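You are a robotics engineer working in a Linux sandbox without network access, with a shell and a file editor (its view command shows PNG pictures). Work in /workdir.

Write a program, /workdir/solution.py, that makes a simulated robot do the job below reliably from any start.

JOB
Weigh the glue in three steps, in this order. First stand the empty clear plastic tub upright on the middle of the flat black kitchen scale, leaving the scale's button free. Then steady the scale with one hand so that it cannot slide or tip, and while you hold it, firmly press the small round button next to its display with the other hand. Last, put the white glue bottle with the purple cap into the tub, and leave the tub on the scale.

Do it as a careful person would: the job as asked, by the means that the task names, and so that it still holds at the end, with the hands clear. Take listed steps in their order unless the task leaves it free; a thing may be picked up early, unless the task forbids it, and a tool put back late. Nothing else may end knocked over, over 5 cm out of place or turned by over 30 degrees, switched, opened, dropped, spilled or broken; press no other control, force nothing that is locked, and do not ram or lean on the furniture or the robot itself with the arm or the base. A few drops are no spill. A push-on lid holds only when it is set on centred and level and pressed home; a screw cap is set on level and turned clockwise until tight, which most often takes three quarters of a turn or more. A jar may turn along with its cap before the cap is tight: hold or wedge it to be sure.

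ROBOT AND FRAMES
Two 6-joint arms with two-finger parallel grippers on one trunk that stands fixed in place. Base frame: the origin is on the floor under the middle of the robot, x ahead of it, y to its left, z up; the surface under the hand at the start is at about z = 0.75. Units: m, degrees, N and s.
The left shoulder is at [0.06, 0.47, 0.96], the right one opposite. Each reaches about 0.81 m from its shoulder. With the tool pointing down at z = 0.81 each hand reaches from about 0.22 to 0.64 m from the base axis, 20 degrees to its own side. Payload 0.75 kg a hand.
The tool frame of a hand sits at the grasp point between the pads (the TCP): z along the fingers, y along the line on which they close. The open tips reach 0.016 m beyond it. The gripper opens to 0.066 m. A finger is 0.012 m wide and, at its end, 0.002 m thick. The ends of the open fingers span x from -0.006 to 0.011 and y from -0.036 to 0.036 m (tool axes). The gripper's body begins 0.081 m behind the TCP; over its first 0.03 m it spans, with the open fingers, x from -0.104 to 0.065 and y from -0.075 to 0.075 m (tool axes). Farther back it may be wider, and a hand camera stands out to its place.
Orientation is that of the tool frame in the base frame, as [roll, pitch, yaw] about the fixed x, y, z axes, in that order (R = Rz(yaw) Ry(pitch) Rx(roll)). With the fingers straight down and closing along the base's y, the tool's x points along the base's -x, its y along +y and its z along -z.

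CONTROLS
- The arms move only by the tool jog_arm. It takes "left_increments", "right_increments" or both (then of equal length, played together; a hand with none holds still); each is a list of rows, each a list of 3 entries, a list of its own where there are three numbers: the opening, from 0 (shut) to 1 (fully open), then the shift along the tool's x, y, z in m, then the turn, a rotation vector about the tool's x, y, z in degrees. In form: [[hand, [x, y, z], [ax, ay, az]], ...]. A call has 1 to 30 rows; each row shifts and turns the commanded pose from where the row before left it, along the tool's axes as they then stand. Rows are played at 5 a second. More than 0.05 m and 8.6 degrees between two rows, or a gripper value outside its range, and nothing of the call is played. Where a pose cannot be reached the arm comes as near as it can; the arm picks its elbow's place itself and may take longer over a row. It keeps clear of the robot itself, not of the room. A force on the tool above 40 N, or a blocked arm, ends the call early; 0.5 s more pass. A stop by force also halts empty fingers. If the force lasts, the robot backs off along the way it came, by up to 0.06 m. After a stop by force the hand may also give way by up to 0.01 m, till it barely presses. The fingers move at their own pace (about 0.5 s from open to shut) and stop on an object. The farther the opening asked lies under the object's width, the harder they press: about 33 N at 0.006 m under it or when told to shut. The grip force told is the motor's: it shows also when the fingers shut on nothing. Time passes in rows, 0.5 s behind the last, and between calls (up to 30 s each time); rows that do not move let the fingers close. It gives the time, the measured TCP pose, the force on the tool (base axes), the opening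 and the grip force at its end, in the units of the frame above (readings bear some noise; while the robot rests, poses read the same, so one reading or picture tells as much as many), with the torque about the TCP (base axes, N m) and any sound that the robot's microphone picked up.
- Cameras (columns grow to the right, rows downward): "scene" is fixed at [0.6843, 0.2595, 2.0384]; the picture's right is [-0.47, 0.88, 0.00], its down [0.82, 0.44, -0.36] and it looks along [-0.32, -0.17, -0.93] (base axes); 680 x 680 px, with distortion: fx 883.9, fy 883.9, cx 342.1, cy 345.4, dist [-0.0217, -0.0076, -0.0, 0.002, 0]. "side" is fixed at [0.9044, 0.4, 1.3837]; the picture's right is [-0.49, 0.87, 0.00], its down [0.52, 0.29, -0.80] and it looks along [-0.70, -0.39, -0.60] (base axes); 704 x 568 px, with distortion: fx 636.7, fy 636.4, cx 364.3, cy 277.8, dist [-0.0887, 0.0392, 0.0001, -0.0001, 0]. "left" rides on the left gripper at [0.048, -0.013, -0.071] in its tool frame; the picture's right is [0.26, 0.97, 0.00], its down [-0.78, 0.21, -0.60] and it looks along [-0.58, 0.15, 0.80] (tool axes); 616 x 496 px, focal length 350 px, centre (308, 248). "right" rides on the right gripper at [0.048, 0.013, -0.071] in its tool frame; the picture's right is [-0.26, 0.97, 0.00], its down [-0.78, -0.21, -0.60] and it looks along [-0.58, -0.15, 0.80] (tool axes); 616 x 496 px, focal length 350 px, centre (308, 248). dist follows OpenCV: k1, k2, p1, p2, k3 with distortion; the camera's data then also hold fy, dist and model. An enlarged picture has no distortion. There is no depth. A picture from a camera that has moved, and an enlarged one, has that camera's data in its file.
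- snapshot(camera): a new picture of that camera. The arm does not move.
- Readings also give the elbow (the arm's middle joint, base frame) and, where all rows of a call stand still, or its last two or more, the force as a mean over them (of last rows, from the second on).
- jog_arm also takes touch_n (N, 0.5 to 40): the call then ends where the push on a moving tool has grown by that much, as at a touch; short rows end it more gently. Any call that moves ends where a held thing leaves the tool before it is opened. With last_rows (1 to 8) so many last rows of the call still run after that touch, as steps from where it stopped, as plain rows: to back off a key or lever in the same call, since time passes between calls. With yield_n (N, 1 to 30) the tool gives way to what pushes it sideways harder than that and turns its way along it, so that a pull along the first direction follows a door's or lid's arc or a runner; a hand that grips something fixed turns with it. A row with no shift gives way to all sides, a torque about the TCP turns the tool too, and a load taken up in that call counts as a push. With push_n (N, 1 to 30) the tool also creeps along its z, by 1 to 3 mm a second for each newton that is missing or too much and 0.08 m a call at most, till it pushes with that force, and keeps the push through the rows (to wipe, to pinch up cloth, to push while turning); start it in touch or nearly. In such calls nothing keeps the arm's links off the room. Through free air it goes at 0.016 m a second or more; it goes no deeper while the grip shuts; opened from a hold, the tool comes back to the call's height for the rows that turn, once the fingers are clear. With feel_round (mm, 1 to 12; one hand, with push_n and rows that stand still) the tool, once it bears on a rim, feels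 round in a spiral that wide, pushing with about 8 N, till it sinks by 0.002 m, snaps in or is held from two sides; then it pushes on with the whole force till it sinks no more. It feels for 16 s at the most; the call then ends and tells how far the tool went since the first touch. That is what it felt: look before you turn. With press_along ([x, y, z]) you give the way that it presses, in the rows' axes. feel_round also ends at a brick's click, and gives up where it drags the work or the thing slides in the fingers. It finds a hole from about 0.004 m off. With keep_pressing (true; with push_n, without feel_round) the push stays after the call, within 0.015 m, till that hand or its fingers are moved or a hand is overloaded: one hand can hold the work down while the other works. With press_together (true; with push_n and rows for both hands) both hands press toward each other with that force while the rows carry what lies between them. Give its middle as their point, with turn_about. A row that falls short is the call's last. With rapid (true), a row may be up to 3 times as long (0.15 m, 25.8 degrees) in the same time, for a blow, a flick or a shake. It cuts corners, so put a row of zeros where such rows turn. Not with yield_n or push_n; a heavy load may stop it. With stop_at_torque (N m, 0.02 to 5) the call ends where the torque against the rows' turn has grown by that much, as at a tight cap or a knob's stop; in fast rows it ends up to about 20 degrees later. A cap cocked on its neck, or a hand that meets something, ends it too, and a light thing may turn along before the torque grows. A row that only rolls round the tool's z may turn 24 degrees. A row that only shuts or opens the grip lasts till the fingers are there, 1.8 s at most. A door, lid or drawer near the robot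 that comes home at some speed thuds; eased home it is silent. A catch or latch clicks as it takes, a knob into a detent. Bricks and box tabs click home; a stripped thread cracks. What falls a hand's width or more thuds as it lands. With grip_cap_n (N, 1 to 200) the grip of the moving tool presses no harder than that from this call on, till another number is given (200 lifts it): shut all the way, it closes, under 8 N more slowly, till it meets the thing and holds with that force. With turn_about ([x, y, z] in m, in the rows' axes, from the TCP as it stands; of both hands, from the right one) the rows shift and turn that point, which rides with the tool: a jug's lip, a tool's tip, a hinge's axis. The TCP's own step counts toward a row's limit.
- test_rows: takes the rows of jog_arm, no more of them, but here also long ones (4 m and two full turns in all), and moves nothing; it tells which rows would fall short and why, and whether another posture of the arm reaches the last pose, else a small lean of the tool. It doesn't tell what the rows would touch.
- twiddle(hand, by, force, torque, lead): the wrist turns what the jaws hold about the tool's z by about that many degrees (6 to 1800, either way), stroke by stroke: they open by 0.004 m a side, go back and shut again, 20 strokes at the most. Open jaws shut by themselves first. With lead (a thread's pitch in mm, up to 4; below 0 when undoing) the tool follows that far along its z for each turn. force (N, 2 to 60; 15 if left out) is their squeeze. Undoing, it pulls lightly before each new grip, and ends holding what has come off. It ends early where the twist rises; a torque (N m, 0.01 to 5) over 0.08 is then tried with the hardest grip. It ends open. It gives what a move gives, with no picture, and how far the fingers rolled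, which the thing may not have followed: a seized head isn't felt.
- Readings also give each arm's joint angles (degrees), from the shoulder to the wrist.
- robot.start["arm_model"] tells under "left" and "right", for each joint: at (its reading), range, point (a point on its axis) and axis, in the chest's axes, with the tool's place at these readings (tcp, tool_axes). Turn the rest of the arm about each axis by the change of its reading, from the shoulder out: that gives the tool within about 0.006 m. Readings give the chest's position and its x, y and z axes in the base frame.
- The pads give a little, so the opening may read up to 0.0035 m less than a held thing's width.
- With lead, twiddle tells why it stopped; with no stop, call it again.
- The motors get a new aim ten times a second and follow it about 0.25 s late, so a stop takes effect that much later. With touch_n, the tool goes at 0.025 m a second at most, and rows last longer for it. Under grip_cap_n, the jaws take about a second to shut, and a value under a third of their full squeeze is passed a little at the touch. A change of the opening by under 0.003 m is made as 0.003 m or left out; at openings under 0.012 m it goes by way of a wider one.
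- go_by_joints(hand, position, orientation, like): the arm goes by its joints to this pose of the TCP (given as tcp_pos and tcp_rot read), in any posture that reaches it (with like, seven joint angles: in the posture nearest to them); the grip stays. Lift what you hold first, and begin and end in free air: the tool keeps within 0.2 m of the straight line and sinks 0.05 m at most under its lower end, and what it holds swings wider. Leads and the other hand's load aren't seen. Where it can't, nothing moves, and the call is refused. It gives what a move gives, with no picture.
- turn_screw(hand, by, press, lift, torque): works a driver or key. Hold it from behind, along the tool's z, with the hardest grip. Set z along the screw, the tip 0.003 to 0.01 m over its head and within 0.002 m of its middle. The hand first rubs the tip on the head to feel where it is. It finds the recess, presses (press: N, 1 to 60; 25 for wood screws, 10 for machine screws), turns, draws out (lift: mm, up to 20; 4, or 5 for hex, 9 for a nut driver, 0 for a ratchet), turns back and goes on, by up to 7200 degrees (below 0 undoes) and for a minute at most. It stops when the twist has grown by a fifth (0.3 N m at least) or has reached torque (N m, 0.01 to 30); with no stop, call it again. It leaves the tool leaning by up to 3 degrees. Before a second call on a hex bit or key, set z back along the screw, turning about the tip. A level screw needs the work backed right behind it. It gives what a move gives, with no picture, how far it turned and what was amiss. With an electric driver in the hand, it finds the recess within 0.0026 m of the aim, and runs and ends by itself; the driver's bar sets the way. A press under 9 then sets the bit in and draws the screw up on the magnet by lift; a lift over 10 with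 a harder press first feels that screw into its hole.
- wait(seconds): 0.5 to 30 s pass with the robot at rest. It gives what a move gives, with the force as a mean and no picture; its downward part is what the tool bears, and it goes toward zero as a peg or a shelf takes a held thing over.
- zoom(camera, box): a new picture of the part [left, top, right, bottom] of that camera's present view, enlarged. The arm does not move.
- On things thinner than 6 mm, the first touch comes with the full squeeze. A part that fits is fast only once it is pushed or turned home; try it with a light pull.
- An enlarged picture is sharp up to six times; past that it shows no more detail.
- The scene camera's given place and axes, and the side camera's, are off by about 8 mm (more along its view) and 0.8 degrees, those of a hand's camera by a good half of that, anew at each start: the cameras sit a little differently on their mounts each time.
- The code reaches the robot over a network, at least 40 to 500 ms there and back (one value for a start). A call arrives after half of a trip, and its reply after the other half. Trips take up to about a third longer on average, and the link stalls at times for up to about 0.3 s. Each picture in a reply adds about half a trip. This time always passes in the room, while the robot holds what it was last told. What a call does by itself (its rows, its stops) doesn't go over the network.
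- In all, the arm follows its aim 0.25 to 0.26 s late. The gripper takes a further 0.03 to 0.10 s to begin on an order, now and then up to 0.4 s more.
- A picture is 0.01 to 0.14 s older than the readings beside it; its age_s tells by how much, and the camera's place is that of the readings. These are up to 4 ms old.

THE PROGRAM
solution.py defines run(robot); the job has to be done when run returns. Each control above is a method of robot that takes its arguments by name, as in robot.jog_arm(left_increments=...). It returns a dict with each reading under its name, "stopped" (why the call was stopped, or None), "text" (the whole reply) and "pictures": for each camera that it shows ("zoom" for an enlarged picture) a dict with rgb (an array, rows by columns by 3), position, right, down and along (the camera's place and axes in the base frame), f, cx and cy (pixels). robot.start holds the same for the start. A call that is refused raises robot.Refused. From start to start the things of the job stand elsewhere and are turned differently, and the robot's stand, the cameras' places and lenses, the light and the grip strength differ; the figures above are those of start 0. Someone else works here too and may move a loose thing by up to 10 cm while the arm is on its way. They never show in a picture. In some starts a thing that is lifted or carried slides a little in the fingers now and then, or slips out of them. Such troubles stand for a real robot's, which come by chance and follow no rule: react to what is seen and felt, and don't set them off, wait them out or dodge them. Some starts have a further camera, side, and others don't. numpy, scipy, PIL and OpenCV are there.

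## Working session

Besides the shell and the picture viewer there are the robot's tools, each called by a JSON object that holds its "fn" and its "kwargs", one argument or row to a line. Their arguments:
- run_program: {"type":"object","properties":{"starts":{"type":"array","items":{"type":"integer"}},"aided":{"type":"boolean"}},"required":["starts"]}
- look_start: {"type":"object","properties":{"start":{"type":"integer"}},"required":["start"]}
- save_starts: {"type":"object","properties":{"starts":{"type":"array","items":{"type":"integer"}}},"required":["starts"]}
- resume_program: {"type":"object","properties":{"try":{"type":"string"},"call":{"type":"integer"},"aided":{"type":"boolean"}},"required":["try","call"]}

Start 0 reads:
clock: 0.0
left_tcp_pos: [0.2613, 0.1274, 1.0719]
left_tcp_rot: [179.3, -0.3, 180.0]
left_contact_force: [-1.1, 0.5, -0.2]
left_torque: [-0.06, -0.01, 0.01]
left_opening: 0.0659
left_grip_force: 0.1
left_joint angles: [59.6, 8.1, 0.0, 77.6, -0.1, 95.2, 59.6]
left_elbow: [0.1109, 0.383, 1.2491]
right_tcp_pos: [0.3441, -0.0827, 1.0046]
right_tcp_rot: [-179.3, -0.5, -179.9]
right_contact_force: [0.3, 0.0, 0.7]
right_torque: [-0.02, 0.05, -0.03]
right_opening: 0.0659
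right_grip_force: 0.0
right_joint angles: [53.7, 25.6, 0.0, 64.5, 0.0, 90.7, 53.6]
right_elbow: [0.1679, -0.3221, 1.2049]
chest position: [-0.0, 0.0, 0.9602]
chest axes: [[1.0, 0.0, 0.0], [0.0, 1.0, 0.0], [0.0, 0.0, 1.0]]
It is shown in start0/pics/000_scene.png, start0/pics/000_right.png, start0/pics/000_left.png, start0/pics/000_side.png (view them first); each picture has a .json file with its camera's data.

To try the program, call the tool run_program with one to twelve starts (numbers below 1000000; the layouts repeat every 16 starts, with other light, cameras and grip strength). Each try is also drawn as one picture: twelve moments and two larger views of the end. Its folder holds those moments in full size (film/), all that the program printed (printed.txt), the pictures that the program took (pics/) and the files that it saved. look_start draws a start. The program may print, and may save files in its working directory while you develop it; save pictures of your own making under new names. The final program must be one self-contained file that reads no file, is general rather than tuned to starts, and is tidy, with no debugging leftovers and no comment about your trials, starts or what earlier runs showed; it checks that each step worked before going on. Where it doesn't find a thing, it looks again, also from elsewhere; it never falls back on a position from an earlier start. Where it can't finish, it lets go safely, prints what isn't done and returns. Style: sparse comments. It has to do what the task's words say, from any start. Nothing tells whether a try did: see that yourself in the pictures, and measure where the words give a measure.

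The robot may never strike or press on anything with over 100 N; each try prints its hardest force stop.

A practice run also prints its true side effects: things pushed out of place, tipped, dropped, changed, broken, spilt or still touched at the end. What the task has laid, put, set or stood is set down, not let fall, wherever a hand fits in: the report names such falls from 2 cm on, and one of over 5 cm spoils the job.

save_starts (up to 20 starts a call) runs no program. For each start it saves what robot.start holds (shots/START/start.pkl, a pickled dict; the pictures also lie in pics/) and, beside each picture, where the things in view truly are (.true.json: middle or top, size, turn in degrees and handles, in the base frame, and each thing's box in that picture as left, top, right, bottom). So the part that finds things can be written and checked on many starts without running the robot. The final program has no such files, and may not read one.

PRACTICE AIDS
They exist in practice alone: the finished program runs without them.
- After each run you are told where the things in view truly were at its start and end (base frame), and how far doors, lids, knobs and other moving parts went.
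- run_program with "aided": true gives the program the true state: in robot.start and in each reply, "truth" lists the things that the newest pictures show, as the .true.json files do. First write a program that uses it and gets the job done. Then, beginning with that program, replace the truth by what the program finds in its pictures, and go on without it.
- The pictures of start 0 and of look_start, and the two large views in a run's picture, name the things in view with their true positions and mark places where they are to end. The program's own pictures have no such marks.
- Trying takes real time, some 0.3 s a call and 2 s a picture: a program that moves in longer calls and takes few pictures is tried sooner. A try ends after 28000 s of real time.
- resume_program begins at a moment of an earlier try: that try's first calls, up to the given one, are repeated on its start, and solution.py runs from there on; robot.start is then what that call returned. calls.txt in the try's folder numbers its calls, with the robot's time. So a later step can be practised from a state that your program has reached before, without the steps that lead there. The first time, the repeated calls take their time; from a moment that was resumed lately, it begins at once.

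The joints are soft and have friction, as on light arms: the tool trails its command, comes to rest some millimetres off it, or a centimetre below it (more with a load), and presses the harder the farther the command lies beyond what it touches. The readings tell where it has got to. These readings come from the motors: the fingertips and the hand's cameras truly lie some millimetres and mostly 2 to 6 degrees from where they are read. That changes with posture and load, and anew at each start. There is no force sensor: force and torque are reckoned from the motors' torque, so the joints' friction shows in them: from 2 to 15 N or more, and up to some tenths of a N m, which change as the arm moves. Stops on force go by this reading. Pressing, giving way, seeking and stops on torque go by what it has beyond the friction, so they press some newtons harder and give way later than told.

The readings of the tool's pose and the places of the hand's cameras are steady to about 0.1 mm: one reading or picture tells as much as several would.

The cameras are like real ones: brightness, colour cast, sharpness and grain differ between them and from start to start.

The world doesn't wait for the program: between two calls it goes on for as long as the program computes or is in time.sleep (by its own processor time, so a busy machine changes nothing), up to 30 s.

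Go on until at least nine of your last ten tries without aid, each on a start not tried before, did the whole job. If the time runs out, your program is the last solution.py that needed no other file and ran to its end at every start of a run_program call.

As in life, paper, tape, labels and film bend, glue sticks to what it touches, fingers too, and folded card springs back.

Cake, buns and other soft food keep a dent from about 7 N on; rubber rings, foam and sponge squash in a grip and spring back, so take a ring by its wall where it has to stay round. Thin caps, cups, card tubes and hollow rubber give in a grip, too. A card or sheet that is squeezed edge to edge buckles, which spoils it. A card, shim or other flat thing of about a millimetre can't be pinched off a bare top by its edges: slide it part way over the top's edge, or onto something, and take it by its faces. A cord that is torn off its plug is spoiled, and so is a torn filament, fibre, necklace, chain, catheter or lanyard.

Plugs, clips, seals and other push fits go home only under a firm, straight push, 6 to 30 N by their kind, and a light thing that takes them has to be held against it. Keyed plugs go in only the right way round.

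```bash
cd /workdir; ls -laR . | head -50; cat start0/pics/*.json; nproc; free -g; python3 -c "import cv2, scipy, numpy; print(cv2.__version__, scipy.__version__, numpy.__version__)"; python3 --version; pip list 2>/dev/null
```

```text
.:
total 16
drwxr-xr-x  4 agent agent 4096 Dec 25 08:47 .
drwxr-xr-x 22 root  root  4096 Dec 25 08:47 ..
drwxr-xr-x  2 agent agent 4096 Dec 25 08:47 pics
drwxr-xr-x  3 agent agent 4096 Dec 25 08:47 start0

./pics:
total 8
drwxr-xr-x 2 agent agent 4096 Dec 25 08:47 .
drwxr-xr-x 4 agent agent 4096 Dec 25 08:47 ..

./start0:
total 12
drwxr-xr-x 3 agent agent 4096 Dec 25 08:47 .
drwxr-xr-x 4 agent agent 4096 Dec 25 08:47 ..
drwxr-xr-x 2 agent agent 4096 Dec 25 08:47 pics

./start0/pics:
total 1996
drwxr-xr-x 2 agent agent   4096 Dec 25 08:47 .
drwxr-xr-x 3 agent agent   4096 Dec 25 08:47 ..
-rw-r--r-- 1 agent agent    195 Jan  1  1970 000_left.json
-rw-r--r-- 1 agent agent 402332 Jan  1  1970 000_left.png
-rw-r--r-- 1 agent agent    199 Jan  1  1970 000_right.json
-rw-r--r-- 1 agent agent 468101 Jan  1  1970 000_right.png
-rw-r--r-- 1 agent agent    274 Jan  1  1970 000_scene.json
-rw-r--r-- 1 agent agent 640525 Jan  1  1970 000_scene.png
-rw-r--r-- 1 agent agent    274 Jan  1  1970 000_side.json
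-rw-r--r-- 1 agent agent 499120 Jan  1  1970 000_side.png
{"position": [0.2136, 0.114, 1.142], "right": [-0.2556, 0.9667, 0.0126], "down": [0.7785, 0.1981, 0.5956], "along": [0.5733, 0.162, -0.8032], "f": 349.8, "cx": 308.0, "cy": 248.0, "age_s": 0.038}{"position": [0.2973, -0.0685, 1.0752], "right": [0.2554, 0.9667, -0.0144], "down": [0.7805, -0.1973, 0.5931], "along": [0.5706, -0.1628, -0.805], "f": 349.8, "cx": 308.0, "cy": 248.0, "age_s": 0.05}{"position": [0.6843, 0.2595, 2.0384], "right": [-0.4718, 0.8817, 0.0], "down": [0.8216, 0.4396, -0.3628], "along": [-0.3199, -0.1712, -0.9319], "f": 883.9, "cx": 342.1, "cy": 345.4, "fy": 883.9, "dist": [-0.0217, -0.0076, -0.0, 0.002, 0], "model": "radial", "age_s": 0.108}{"position": [0.9044, 0.4, 1.3837], "right": [-0.4871, 0.8733, 0.0], "down": [0.5202, 0.2901, -0.8033], "along": [-0.7015, -0.3913, -0.5956], "f": 636.7, "cx": 364.3, "cy": 277.8, "fy": 636.4, "dist": [-0.0887, 0.0392, 0.0001, -0.0001, 0], "model": "radial", "age_s": 0.066}2
               total        used        free      shared  buff/cache   available
Mem:               3           0           3           0           0           3
Swap:              0           0           0
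4.12.0 1.16.1 2.3.5
Python 3.13.15
```

View /workdir/start0/pics/000_scene.png

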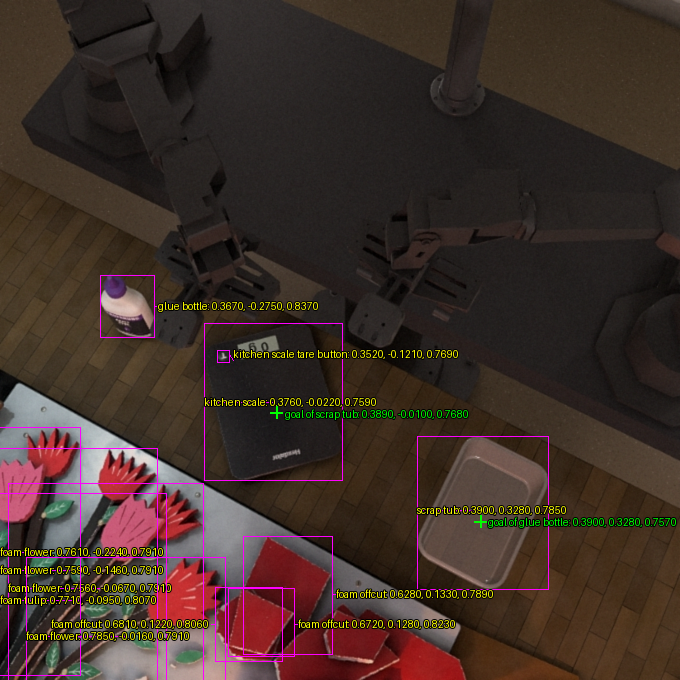

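View /workdir/start0/pics/000_side.png

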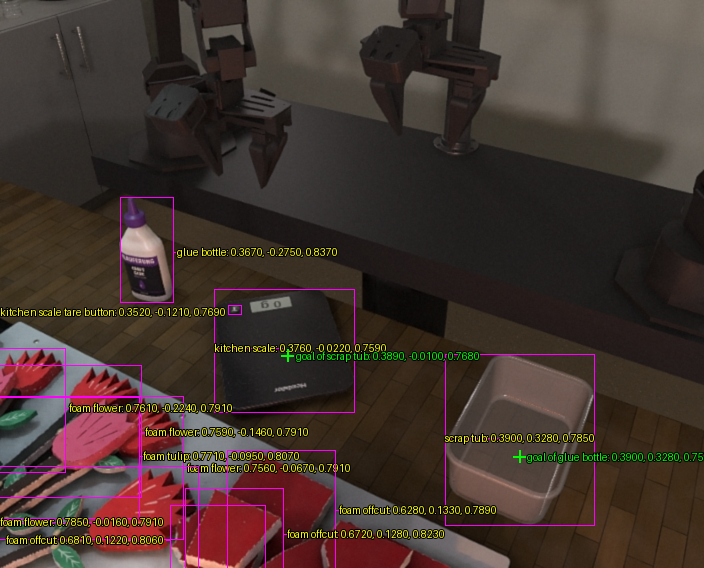

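View /workdir/start0/pics/000_left.png

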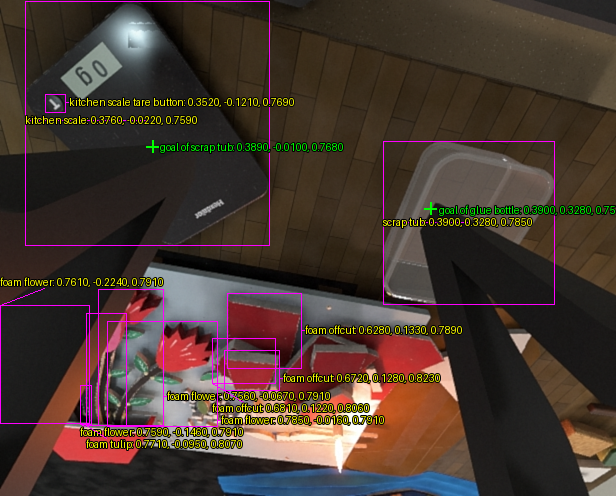

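View /workdir/start0/pics/000_right.png

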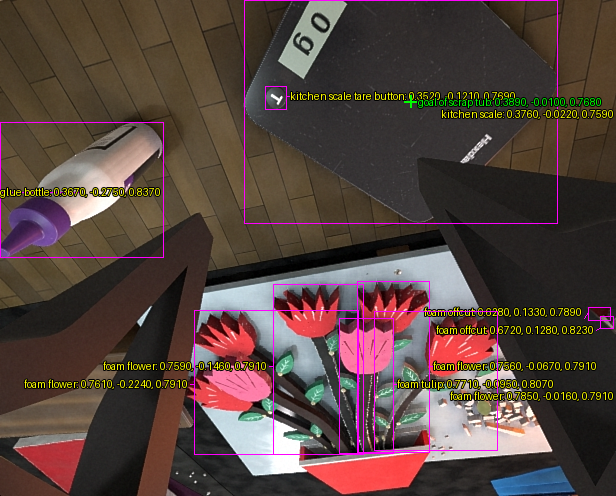

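{"fn": "save_starts", "kwargs": {
  "starts": [0,1,2,3,4,5,6,7,8,9,10,11,12,13,14,15,16,17,18,19]
}}

```text
shots/0: start.pkl, pics/000_scene.true.json, pics/000_right.true.json, pics/000_left.true.json, pics/000_side.true.json
shots/1: start.pkl, pics/000_scene.true.json, pics/000_right.true.json, pics/000_left.true.json, pics/000_side.true.json
shots/2: start.pkl, pics/000_scene.true.json, pics/000_right.true.json, pics/000_left.true.json, pics/000_side.true.json
shots/3: start.pkl, pics/000_scene.true.json, pics/000_right.true.json, pics/000_left.true.json, pics/000_side.true.json
shots/4: start.pkl, pics/000_scene.true.json, pics/000_right.true.json, pics/000_left.true.json, pics/000_side.true.json
shots/5: start.pkl, pics/000_scene.true.json, pics/000_right.true.json, pics/000_left.true.json, pics/000_side.true.json
shots/6: start.pkl, pics/000_scene.true.json, pics/000_right.true.json, pics/000_left.true.json, pics/000_side.true.json
shots/7: start.pkl, pics/000_scene.true.json, pics/000_right.true.json, pics/000_left.true.json, pics/000_side.true.json
shots/8: start.pkl, pics/000_scene.true.json, pics/000_right.true.json, pics/000_left.true.json, pics/000_side.true.json
shots/9: start.pkl, pics/000_scene.true.json, pics/000_right.true.json, pics/000_left.true.json, pics/000_side.true.json
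shots/10: start.pkl, pics/000_scene.true.json, pics/000_right.true.json, pics/000_left.true.json, pics/000_side.true.json
shots/11: start.pkl, pics/000_scene.true.json, pics/000_right.true.json, pics/000_left.true.json, pics/000_side.true.json
shots/12: start.pkl, pics/000_scene.true.json, pics/000_right.true.json, pics/000_left.true.json, pics/000_side.true.json
shots/13: start.pkl, pics/000_scene.true.json, pics/000_right.true.json, pics/000_left.true.json, pics/000_side.true.json
shots/14: start.pkl, pics/000_scene.true.json, pics/000_right.true.json, pics/000_left.true.json, pics/000_side.true.json
shots/15: start.pkl, pics/000_scene.true.json, pics/000_right.true.json, pics/000_left.true.json, pics/000_side.true.json
shots/16: start.pkl, pics/000_scene.true.json, pics/000_right.true.json, pics/000_left.true.json, pics/000_side.true.json
shots/17: start.pkl, pics/000_scene.true.json, pics/000_right.true.json, pics/000_left.true.json, pics/000_side.true.json
shots/18: start.pkl, pics/000_scene.true.json, pics/000_right.true.json, pics/000_left.true.json, pics/000_side.true.json
shots/19: start.pkl, pics/000_scene.true.json, pics/000_right.true.json, pics/000_left.true.json, pics/000_side.true.json
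```

```bash
cd /workdir; ls shots/0 shots/0/pics; cat shots/0/pics/000_scene.true.json; python3 -c "
import pickle
s=pickle.load(open('shots/0/start.pkl','rb'))
for k,v in s.items():
    if k=='pictures':
        for c,p in v.items(): print(c,{a:(b if a!='rgb' else b.shape) for a,b in p.items()})
    else: print(k,':',v)
"
```

```text
shots/0:
pics
start.pkl

shots/0/pics:
000_left.json
000_left.png
000_left.true.json
000_right.json
000_right.png
000_right.true.json
000_scene.json
000_scene.png
000_scene.true.json
000_side.json
000_side.png
000_side.true.json
{"time_s": 0.0, "things": [{"name": "scrap tub", "centre": [0.39, 0.328, 0.785], "size": [0.19, 0.13, 0.07], "yaw": -180.0, "tilt": 0, "foot_top_z": [0.75, 0.82], "box": [417, 436, 548, 589]}, {"name": "kitchen scale pan", "top": [0.389, -0.01, 0.768], "size": [0.146, 0.14], "yaw": -46.0}, {"name": "kitchen scale", "centre": [0.376, -0.022, 0.759], "size": [0.17, 0.22, 0.018], "yaw": -46.0, "tilt": 0, "foot_top_z": [0.75, 0.768], "box": [204, 323, 342, 480]}, {"name": "kitchen scale tare button", "centre": [0.352, -0.121, 0.769], "handles": [[0.352, -0.121, 0.771]], "moves": "slides", "axis": [0.0, 0.0, -1.0], "now": -0.0, "shut_open": [0.0, 0.002], "box": [217, 350, 229, 362]}, {"name": "glue bottle", "centre": [0.367, -0.275, 0.837], "size": [0.066, 0.042, 0.175], "yaw": 103.0, "tilt": 0, "foot_top_z": [0.75, 0.925], "box": [100, 275, 154, 337]}, {"name": "foam flower", "centre": [0.756, -0.067, 0.791], "size": [0.112, 0.388, 0.018], "yaw": 90.0, "tilt": 0, "foot_top_z": [0.782, 0.8], "box": [8, 483, 203, 695]}, {"name": "foam flower", "centre": [0.759, -0.146, 0.791], "size": [0.077, 0.413, 0.018], "yaw": 90.0, "tilt": 0, "foot_top_z": [0.782, 0.8], "box": [-7, 448, 157, 687]}, {"name": "foam tulip", "centre":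 [0.771, -0.095, 0.807], "size": [0.078, 0.347, 0.014], "yaw": 90.0, "tilt": 0, "foot_top_z": [0.8, 0.814], "box": [-3, 493, 166, 694]}, {"name": "foam offcut", "centre": [0.628, 0.133, 0.789], "size": [0.142, 0.103, 0.015], "yaw": 2.0, "tilt": 0, "foot_top_z": [0.782, 0.797], "box": [243, 536, 332, 654]}, {"name": "foam offcut", "centre": [0.672, 0.128, 0.823], "size": [0.076, 0.073, 0.016], "yaw": 94.0, "tilt": 0, "foot_top_z": [0.815, 0.831], "box": [228, 588, 294, 656]}, {"name": "foam flower", "centre": [0.761, -0.224, 0.791], "size": [0.156, 0.385, 0.018], "yaw": 90.0, "tilt": 0, "foot_top_z": [0.782, 0.8], "box": [-7, 427, 80, 675]}, {"name": "foam offcut", "centre": [0.681, 0.122, 0.806], "size": [0.099, 0.073, 0.018], "yaw": 67.0, "tilt": 0, "foot_top_z": [0.797, 0.815], "box": [215, 587, 282, 661]}, {"name": "foam flower", "centre": [0.785, -0.016, 0.791], "size": [0.173, 0.31, 0.018], "yaw": 90.0, "tilt": 0, "foot_top_z": [0.782, 0.8], "box": [26, 557, 225, 695]}]}stopped : None
text : clock: 0.0
left_tcp_pos: [0.2613, 0.1274, 1.0719]
left_tcp_rot: [179.3, -0.3, 180.0]
left_contact_force: [-1.1, 0.5, -0.2]
left_torque: [-0.06, -0.01, 0.01]
left_opening: 0.0659
left_grip_force: 0.1
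left_joint angles: [59.6, 8.1, 0.0, 77.6, -0.1, 95.2, 59.6]
left_elbow: [0.1109, 0.383, 1.2491]
right_tcp_pos: [0.3441, -0.0827, 1.0046]
right_tcp_rot: [-179.3, -0.5, -179.9]
right_contact_force: [0.3, 0.0, 0.7]
right_torque: [-0.02, 0.05, -0.03]
right_opening: 0.0659
right_grip_force: 0.0
right_joint angles: [53.7, 25.6, 0.0, 64.5, 0.0, 90.7, 53.6]
right_elbow: [0.1679, -0.3221, 1.2049]
chest position: [-0.0, 0.0, 0.9602]
chest axes: [[1.0, 0.0, 0.0], [0.0, 1.0, 0.0], [0.0, 0.0, 1.0]]
clock : 0.0
left_tcp_pos : [0.2613, 0.1274, 1.0719]
left_tcp_rot : [179.3, -0.3, 180.0]
left_contact_force : [-1.1, 0.5, -0.2]
left_torque : [-0.06, -0.01, 0.01]
left_opening : 0.0659
left_grip_force : 0.1
left_joint angles : [59.6, 8.1, 0.0, 77.6, -0.1, 95.2, 59.6]
left_elbow : [0.1109, 0.383, 1.2491]
right_tcp_pos : [0.3441, -0.0827, 1.0046]
right_tcp_rot : [-179.3, -0.5, -179.9]
right_contact_force : [0.3, 0.0, 0.7]
right_torque : [-0.02, 0.05, -0.03]
right_opening : 0.0659
right_grip_force : 0.0
right_joint angles : [53.7, 25.6, 0.0, 64.5, 0.0, 90.7, 53.6]
right_elbow : [0.1679, -0.3221, 1.2049]
chest position : [-0.0, 0.0, 0.9602]
chest axes : [[1.0, 0.0, 0.0], [0.0, 1.0, 0.0], [0.0, 0.0, 1.0]]
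scene {'position': array([0.6843, 0.2595, 2.0384]), 'right': array([-0.4718,  0.8817,  0.    ]), 'down': array([ 0.8216,  0.4396, -0.3628]), 'along': array([-0.3199, -0.1712, -0.9319]), 'f': 883.9, 'cx': 342.1, 'cy': 345.4, 'fy': 883.9, 'dist': array([-0.0217, -0.0076, -0.    ,  0.002 ,  0.    ]), 'model': 'radial', 'age_s': 0.108, 'rgb': (680, 680, 3)}
right {'position': array([ 0.2973, -0.0685,  1.0752]), 'right': array([ 0.2554,  0.9667, -0.0144]), 'down': array([ 0.7805, -0.1973,  0.5931]), 'along': array([ 0.5706, -0.1628, -0.805 ]), 'f': 349.8, 'cx': 308.0, 'cy': 248.0, 'age_s': 0.05, 'rgb': (496, 616, 3)}
left {'position': array([0.2136, 0.114 , 1.142 ]), 'right': array([-0.2556,  0.9667,  0.0126]), 'down': array([0.7785, 0.1981, 0.5956]), 'along': array([ 0.5733,  0.162 , -0.8032]), 'f': 349.8, 'cx': 308.0, 'cy': 248.0, 'age_s': 0.038, 'rgb': (496, 616, 3)}
side {'position': array([0.9044, 0.4   , 1.3837]), 'right': array([-0.4871,  0.8733,  0.    ]), 'down': array([ 0.5202,  0.2901, -0.8033]), 'along': array([-0.7015, -0.3913, -0.5956]), 'f': 636.7, 'cx': 364.3, 'cy': 277.8, 'fy': 636.4, 'dist': array([-0.0887,  0.0392,  0.0001, -0.0001,  0.    ]), 'model': 'radial', 'age_s': 0.066, 'rgb': (568, 704, 3)}
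arm_model : {'left': {'at': [59.6, 8.05, 0.0, 77.55, -0.06, 95.2, 59.56], 'range': [[-175.0, 175.0], [-104.0, 70.0], [0.0, 0.0], [2.0, 178.0], [-175.0, 175.0], [-105.0, 126.0], [-175.0, 175.0]], 'point': [[0.06, 0.47, -0.048], [0.06, 0.47, 0.0], [0.06, 0.47, 0.0], [0.1111, 0.3829, 0.2887], [0.212, 0.2109, 0.304], [0.2624, 0.1249, 0.3117], [0.2618, 0.1262, 0.2069]], 'axis': [[0.0, 0.0, -1.0], [0.8625, 0.506, 0.0], [0.0, 0.0, 0.0], [0.8625, 0.506, 0.0], [-0.5045, 0.86, -0.0766], [0.8625, 0.506, 0.0011], [0.0062, -0.0127, 0.9999]], 'slides': [False, False, False, False, False, False, False], 'tcp': [0.2613, 0.1274, 0.112], 'tool_axes': [[-1.0, -0.0001, 0.0054], [0.0, 0.9999, 0.0127], [-0.0054, 0.0127, -0.9999]]}, 'right': {'at': [53.73, 25.6, 0.0, 64.54, 0.01, 90.72, 53.62], 'range': [[-175.0, 175.0], [-104.0, 70.0], [0.0, 0.0], [2.0, 178.0], [-175.0, 175.0], [-105.0, 126.0], [-175.0, 175.0]], 'point': [[0.06, -0.47, -0.0481], [0.06, -0.47, 0.0], [0.06, -0.47, 0.0], [0.1685, -0.3222, 0.2448], [0.2868, -0.161, 0.2443], [0.3459, -0.0803, 0.2441], [0.345, -0.0816, 0.1393]], 'axis': [[0.0, 0.0, 1.0], [-0.8062, 0.5916, 0.0], [0.0, 0.0, 0.0], [-0.8062, 0.5916, 0.0], [0.5916, 0.8062, -0.0025], [-0.8062, 0.5916, 0.0002], [-0.009, -0.012, -0.9999]], 'slides': [False, False, False, False, False, False, False], 'tcp': [0.3442, -0.0827, 0.0444], 'tool_axes': [[-1.0, -0.0011, 0.0082], [-0.0011, 0.9999, -0.012], [-0.0082, -0.012, -0.9999]]}}
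```

```bash
cd /workdir; cat > ld.py <<'E'
import pickle, json, glob, numpy as np
def load(i):
    s=pickle.load(open(f'/workdir/shots/{i}/start.pkl','rb'))
    T={}
    for f in glob.glob(f'/workdir/shots/{i}/pics/*.true.json'):
        for t in json.load(open(f))['things']:
            T.setdefault(t['name'],t)
    return s,T
E
python3 -c "
from ld import *
for i in range(20):
    s,T=load(i)
    print(i, list(s['pictures']), 'L',s['left_tcp_pos'],'R',s['right_tcp_pos'], s['chest position'], s['pictures']['scene']['position'], s['pictures']['scene']['rgb'].shape)
    for n in ['scrap tub','kitchen scale','kitchen scale pan','kitchen scale tare button','glue bottle']:
        t=T.get(n)
        if t: print('   ',n,t.get('centre',t.get('top')),t.get('size'),t.get('yaw'),t.get('tilt'),t.get('foot_top_z'))
        else: print('   ',n,'MISSING')
    print('    others',[n for n in T if n not in ['scrap tub','kitchen scale','kitchen scale pan','kitchen scale tare button','glue bottle']])
"
python3 -c "
from ld import *
import cv2
for g,rng in enumerate([range(0,6),range(6,12),range(12,18)]):
    ims=[cv2.resize(load(i)[0]['pictures']['scene']['rgb'],(640,640)) for i in rng]
    M=np.vstack([np.hstack(ims[:3]),np.hstack(ims[3:])])
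    cv2.imwrite(f'm{g}.png',M[...,::-1])
"
```

```text
0 ['scene', 'right', 'left', 'side'] L [0.2613, 0.1274, 1.0719] R [0.3441, -0.0827, 1.0046] [-0.0, 0.0, 0.9602] [0.6843 0.2595 2.0384] (680, 680, 3)
    scrap tub [0.39, 0.328, 0.785] [0.19, 0.13, 0.07] -180.0 0 [0.75, 0.82]
    kitchen scale [0.376, -0.022, 0.759] [0.17, 0.22, 0.018] -46.0 0 [0.75, 0.768]
    kitchen scale pan [0.389, -0.01, 0.768] [0.146, 0.14] -46.0 None None
    kitchen scale tare button [0.352, -0.121, 0.769] None None None None
    glue bottle [0.367, -0.275, 0.837] [0.066, 0.042, 0.175] 103.0 0 [0.75, 0.925]
    others ['foam flower', 'foam tulip', 'foam offcut']
1 ['scene', 'right', 'left', 'side'] L [0.259, 0.1312, 1.1013] R [0.3222, -0.1456, 1.0064] [0.0, -0.0, 0.9599] [0.3854 0.2409 1.7728] (680, 680, 3)
    scrap tub [0.397, 0.257, 0.785] [0.19, 0.13, 0.07] -43.0 0 [0.75, 0.82]
    kitchen scale [0.434, -0.029, 0.759] [0.17, 0.22, 0.018] -64.0 0 [0.75, 0.768]
    kitchen scale pan [0.45, -0.021, 0.768] [0.146, 0.14] -64.0 None None
    kitchen scale tare button [0.381, -0.116, 0.769] None None None None
    glue bottle [0.404, -0.382, 0.837] [0.066, 0.042, 0.175] -91.0 0 [0.75, 0.925]
    others []
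2 ['scene', 'right', 'left', 'side'] L [0.3057, 0.1794, 1.0788] R [0.2843, -0.0557, 1.0707] [0.0, -0.0001, 0.9598] [0.1033 0.3296 2.1406] (680, 680, 3)
    scrap tub [0.347, 0.333, 0.785] [0.19, 0.13, 0.07] 33.0 0 [0.75, 0.82]
    kitchen scale [0.354, 0.004, 0.759] [0.17, 0.22, 0.018] -72.0 0 [0.75, 0.768]
    kitchen scale pan [0.371, 0.01, 0.768] [0.146, 0.14] -72.0 None None
    kitchen scale tare button [0.29, -0.075, 0.769] None None None None
    glue bottle [0.498, -0.24, 0.837] [0.066, 0.042, 0.175] -115.0 0 [0.75, 0.925]
    others ['foam offcut']
3 ['scene', 'right', 'left', 'side'] L [0.321, 0.1491, 1.0587] R [0.338, -0.1044, 1.0056] [0.0001, -0.0, 0.9601] [0.4937 0.1743 1.7851] (680, 680, 3)
    scrap tub [0.432, 0.276, 0.785] [0.19, 0.13, 0.07] 50.0 0 [0.75, 0.82]
    kitchen scale [0.4, -0.003, 0.759] [0.17, 0.22, 0.018] -114.0 0 [0.75, 0.768]
    kitchen scale pan [0.416, -0.01, 0.768] [0.146, 0.14] -114.0 None None
    kitchen scale tare button [0.299, -0.019, 0.769] None None None None
    glue bottle [0.443, -0.348, 0.837] [0.066, 0.042, 0.175] -144.0 0 [0.75, 0.925]
    others ['foam offcut']
4 ['scene', 'right', 'left', 'side'] L [0.285, 0.2109, 1.1343] R [0.3426, -0.0877, 1.0317] [0.0001, 0.0, 0.9599] [0.4864 0.3569 1.7064] (680, 680, 3)
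    scrap tub [0.415, 0.27, 0.785] [0.19, 0.13, 0.07] -68.0 0 [0.75, 0.82]
    kitchen scale [0.477, 0.052, 0.759] [0.17, 0.22, 0.018] -89.0 0 [0.75, 0.768]
    kitchen scale pan [0.495, 0.052, 0.768] [0.146, 0.14] -89.0 None None
    kitchen scale tare button [0.392, -0.004, 0.769] None None None None
    glue bottle [0.531, -0.203, 0.837] [0.066, 0.042, 0.175] -136.0 0 [0.75, 0.925]
    others ['foam offcut']
5 ['scene', 'right', 'left', 'side'] L [0.3039, 0.1819, 1.125] R [0.3423, -0.0885, 1.0054] [0.0001, 0.0, 0.9601] [-0.1153  0.2015  1.9689] (680, 680, 3)
    scrap tub [0.313, 0.2, 0.785] [0.19, 0.13, 0.07] 164.0 0 [0.75, 0.82]
    kitchen scale [0.4, 0.0, 0.759] [0.17, 0.22, 0.018] -90.0 0 [0.75, 0.768]
    kitchen scale pan [0.418, 0.0, 0.768] [0.146, 0.14] -90.0 None None
    kitchen scale tare button [0.314, -0.055, 0.769] None None None None
    glue bottle [0.331, -0.2, 0.837] [0.066, 0.042, 0.175] -85.0 0 [0.75, 0.925]
    others ['foam flower', 'foam tulip', 'foam offcut']
6 ['scene', 'right', 'left', 'side'] L [0.3324, 0.254, 1.0807] R [0.3507, -0.0513, 1.025] [0.0001, 0.0, 0.9601] [0.2529 0.3724 1.7483] (680, 680, 3)
    scrap tub [0.378, 0.343, 0.785] [0.19, 0.13, 0.07] 110.0 0 [0.75, 0.82]
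    kitchen scale [0.394, 0.016, 0.759] [0.17, 0.22, 0.018] -89.0 0 [0.75, 0.768]
    kitchen scale pan [0.412, 0.016, 0.768] [0.146, 0.14] -89.0 None None
    kitchen scale tare button [0.309, -0.041, 0.769] None None None None
    glue bottle [0.468, -0.146, 0.837] [0.066, 0.042, 0.175] 28.0 0 [0.75, 0.925]
    others ['foam offcut', 'foam flower', 'foam tulip']
7 ['scene', 'right', 'left', 'side'] L [0.347, 0.2339, 1.0544] R [0.3474, -0.067, 1.0049] [0.0001, 0.0001, 0.9601] [0.4501 0.2402 2.071 ] (680, 680, 3)
    scrap tub [0.384, 0.287, 0.785] [0.19, 0.13, 0.07] -2.0 0 [0.75, 0.82]
    kitchen scale [0.39, 0.072, 0.759] [0.17, 0.22, 0.018] -103.0 0 [0.75, 0.768]
    kitchen scale pan [0.408, 0.068, 0.768] [0.146, 0.14] -103.0 None None
    kitchen scale tare button [0.294, 0.038, 0.769] None None None None
    glue bottle [0.351, -0.273, 0.837] [0.066, 0.042, 0.175] 123.0 0 [0.75, 0.925]
    others ['foam offcut', 'foam flower']
8 ['scene', 'right', 'left', 'side'] L [0.3099, 0.1721, 1.0617] R [0.3249, -0.14, 1.0303] [-0.0, 0.0, 0.9599] [0.2557 0.2725 2.0849] (680, 680, 3)
    scrap tub [0.418, 0.25, 0.785] [0.19, 0.13, 0.07] -27.0 0 [0.75, 0.82]
    kitchen scale [0.431, -0.053, 0.759] [0.17, 0.22, 0.018] -112.0 0 [0.75, 0.768]
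    kitchen scale pan [0.448, -0.06, 0.768] [0.146, 0.14] -112.0 None None
    kitchen scale tare button [0.331, -0.071, 0.769] None None None None
    glue bottle [0.42, -0.311, 0.837] [0.066, 0.042, 0.175] 93.0 0 [0.75, 0.925]
    others ['foam offcut']
9 ['scene', 'right', 'left', 'side'] L [0.3672, 0.1999, 1.0346] R [0.3396, -0.0993, 1.0053] [0.0, 0.0001, 0.96] [ 0.0023 -0.0862  1.719 ] (680, 680, 3)
    scrap tub [0.324, 0.277, 0.785] [0.19, 0.13, 0.07] -3.0 0 [0.75, 0.82]
    kitchen scale [0.346, -0.037, 0.759] [0.17, 0.22, 0.018] -111.0 0 [0.75, 0.768]
    kitchen scale pan [0.363, -0.043, 0.768] [0.146, 0.14] -111.0 None None
    kitchen scale tare button [0.246, -0.058, 0.769] None None None None
    glue bottle [0.42, -0.223, 0.837] [0.066, 0.042, 0.175] 169.0 0 [0.75, 0.925]
    others ['foam offcut', 'foam flower', 'foam bar', 'foam tulip']
10 ['scene', 'right', 'left', 'side'] L [0.369, 0.1969, 1.0281] R [0.2852, -0.0535, 1.0806] [-0.0001, 0.0, 0.9598] [0.4856 0.1547 1.7559] (680, 680, 3)
    scrap tub [0.366, 0.33, 0.785] [0.19, 0.13, 0.07] -18.0 0 [0.75, 0.82]
    kitchen scale [0.427, -0.034, 0.759] [0.17, 0.22, 0.018] -95.0 0 [0.75, 0.768]
    kitchen scale pan [0.445, -0.035, 0.768] [0.146, 0.14] -95.0 None None
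    kitchen scale tare button [0.336, -0.081, 0.769] None None None None
    glue bottle [0.255, -0.251, 0.837] [0.066, 0.042, 0.175] -80.0 0 [0.75, 0.925]
    others ['foam offcut', 'foam bar', 'foam scrap']
11 ['scene', 'right', 'left', 'side'] L [0.3206, 0.2689, 1.1328] R [0.3539, -0.0045, 1.0038] [0.0, -0.0001, 0.96] [0.3541 0.242  1.7914] (680, 680, 3)
    scrap tub [0.362, 0.358, 0.785] [0.19, 0.13, 0.07] -122.0 0 [0.75, 0.82]
    kitchen scale [0.352, 0.074, 0.759] [0.17, 0.22, 0.018] -101.0 0 [0.75, 0.768]
    kitchen scale pan [0.37, 0.071, 0.768] [0.146, 0.14] -101.0 None None
    kitchen scale tare button [0.257, 0.036, 0.769] None None None None
    glue bottle [0.387, -0.247, 0.837] [0.066, 0.042, 0.175] 165.0 0 [0.75, 0.925]
    others ['foam offcut', 'foam flower', 'foam tulip']
12 ['scene', 'right', 'left', 'side'] L [0.3521, 0.2267, 1.0798] R [0.3507, -0.0486, 1.0044] [0.0002, 0.0001, 0.96] [0.4504 0.4298 2.0814] (680, 680, 3)
    scrap tub [0.376, 0.281, 0.785] [0.19, 0.13, 0.07] -79.0 0 [0.75, 0.82]
    kitchen scale [0.341, 0.02, 0.759] [0.17, 0.22, 0.018] -113.0 0 [0.75, 0.768]
    kitchen scale pan [0.358, 0.013, 0.768] [0.146, 0.14] -113.0 None None
    kitchen scale tare button [0.24, 0.003, 0.769] None None None None
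    glue bottle [0.467, -0.214, 0.837] [0.066, 0.042, 0.175] -143.0 0 [0.75, 0.925]
    others ['foam offcut', 'foam flower', 'foam tulip']
13 ['scene', 'right', 'left', 'side'] L [0.333, 0.2536, 1.0795] R [0.3503, -0.0514, 1.0043] [0.0001, 0.0003, 0.96] [-0.0785 -0.0043  1.7046] (680, 680, 3)
    scrap tub [0.35, 0.314, 0.785] [0.19, 0.13, 0.07] -64.0 0 [0.75, 0.82]
    kitchen scale [0.324, 0.038, 0.759] [0.17, 0.22, 0.018] -97.0 0 [0.75, 0.768]
    kitchen scale pan [0.342, 0.036, 0.768] [0.146, 0.14] -97.0 None None
    kitchen scale tare button [0.232, -0.007, 0.769] None None None None
    glue bottle [0.407, -0.141, 0.837] [0.066, 0.042, 0.175] -157.0 0 [0.75, 0.925]
    others ['foam offcut', 'foam flower', 'foam tulip']
14 ['scene', 'right', 'left', 'side'] L [0.3421, 0.2819, 1.0836] R [0.2893, -0.0139, 1.0416] [0.0001, 0.0001, 0.9599] [0.545  0.2901 1.7001] (680, 680, 3)
    scrap tub [0.374, 0.397, 0.785] [0.19, 0.13, 0.07] 100.0 0 [0.75, 0.82]
    kitchen scale [0.361, 0.066, 0.759] [0.17, 0.22, 0.018] -96.0 0 [0.75, 0.768]
    kitchen scale pan [0.379, 0.064, 0.768] [0.146, 0.14] -96.0 None None
    kitchen scale tare button [0.27, 0.021, 0.769] None None None None
    glue bottle [0.404, -0.09, 0.837] [0.066, 0.042, 0.175] 19.0 0 [0.75, 0.925]
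    others ['foam offcut']
15 ['scene', 'right', 'left', 'side'] L [0.3111, 0.1693, 1.0885] R [0.2844, -0.056, 1.0418] [0.0001, 0.0, 0.96] [0.5861 0.174  1.7324] (680, 680, 3)
    scrap tub [0.38, 0.292, 0.785] [0.19, 0.13, 0.07] -176.0 0 [0.75, 0.82]
    kitchen scale [0.432, 0.041, 0.761] [0.17, 0.22, 0.018] -109.0 0 [0.752, 0.77]
    kitchen scale pan [0.449, 0.035, 0.77] [0.146, 0.14] -109.0 None None
    kitchen scale tare button [0.333, 0.018, 0.771] None None None None
    glue bottle [0.288, -0.348, 0.837] [0.066, 0.042, 0.175] 41.0 0 [0.75, 0.925]
    others ['foam offcut']
16 ['scene', 'right', 'left', 'side'] L [0.2936, 0.1993, 1.1176] R [0.2758, -0.0894, 1.0786] [-0.0002, -0.0001, 0.96] [0.5853 0.1344 1.7183] (680, 680, 3)
    scrap tub [0.39, 0.328, 0.785] [0.19, 0.13, 0.07] -180.0 0 [0.75, 0.82]
    kitchen scale [0.376, -0.022, 0.759] [0.17, 0.22, 0.018] -46.0 0 [0.75, 0.768]
    kitchen scale pan [0.389, -0.009, 0.768] [0.146, 0.14] -46.0 None None
    kitchen scale tare button [0.352, -0.121, 0.769] None None None None
    glue bottle [0.367, -0.275, 0.837] [0.066, 0.042, 0.175] 103.0 0 [0.75, 0.925]
    others []
17 ['scene', 'right', 'left', 'side'] L [0.3216, 0.1482, 1.0059] R [0.2725, -0.0984, 1.0797] [0.0001, 0.0001, 0.96] [0.1176 0.1544 2.1289] (680, 680, 3)
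    scrap tub [0.397, 0.257, 0.785] [0.19, 0.13, 0.07] -43.0 0 [0.75, 0.82]
    kitchen scale [0.434, -0.029, 0.759] [0.17, 0.22, 0.018] -64.0 0 [0.75, 0.768]
    kitchen scale pan [0.45, -0.021, 0.768] [0.146, 0.14] -64.0 None None
    kitchen scale tare button [0.381, -0.116, 0.769] None None None None
    glue bottle [0.404, -0.382, 0.837] [0.066, 0.042, 0.175] -91.0 0 [0.75, 0.925]
    others ['foam offcut']
18 ['scene', 'right', 'left', 'side'] L [0.3626, 0.268, 1.0308] R [0.3365, -0.1081, 1.0049] [0.0, -0.0001, 0.9601] [0.1666 0.069  1.822 ] (680, 680, 3)
    scrap tub [0.347, 0.333, 0.785] [0.19, 0.13, 0.07] 33.0 0 [0.75, 0.82]
    kitchen scale [0.354, 0.004, 0.759] [0.17, 0.22, 0.018] -72.0 0 [0.75, 0.768]
    kitchen scale pan [0.371, 0.01, 0.768] [0.146, 0.14] -72.0 None None
    kitchen scale tare button [0.29, -0.075, 0.769] None None None None
    glue bottle [0.498, -0.24, 0.837] [0.066, 0.042, 0.175] -115.0 0 [0.75, 0.925]
    others ['foam offcut', 'foam bar', 'foam scrap', 'foam flower']
19 ['scene', 'right', 'left', 'side'] L [0.3149, 0.1619, 1.0576] R [0.3269, -0.1357, 1.0488] [0.0003, -0.0001, 0.9601] [0.2421 0.2635 2.1459] (680, 680, 3)
    scrap tub [0.432, 0.276, 0.785] [0.19, 0.13, 0.07] 50.0 0 [0.75, 0.82]
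    kitchen scale [0.4, -0.003, 0.759] [0.17, 0.22, 0.018] -114.0 0 [0.75, 0.768]
    kitchen scale pan [0.416, -0.01, 0.768] [0.146, 0.14] -114.0 None None
    kitchen scale tare button [0.299, -0.019, 0.769] None None None None
    glue bottle [0.443, -0.348, 0.837] [0.066, 0.042, 0.175] -144.0 0 [0.75, 0.925]
    others ['foam offcut']
```

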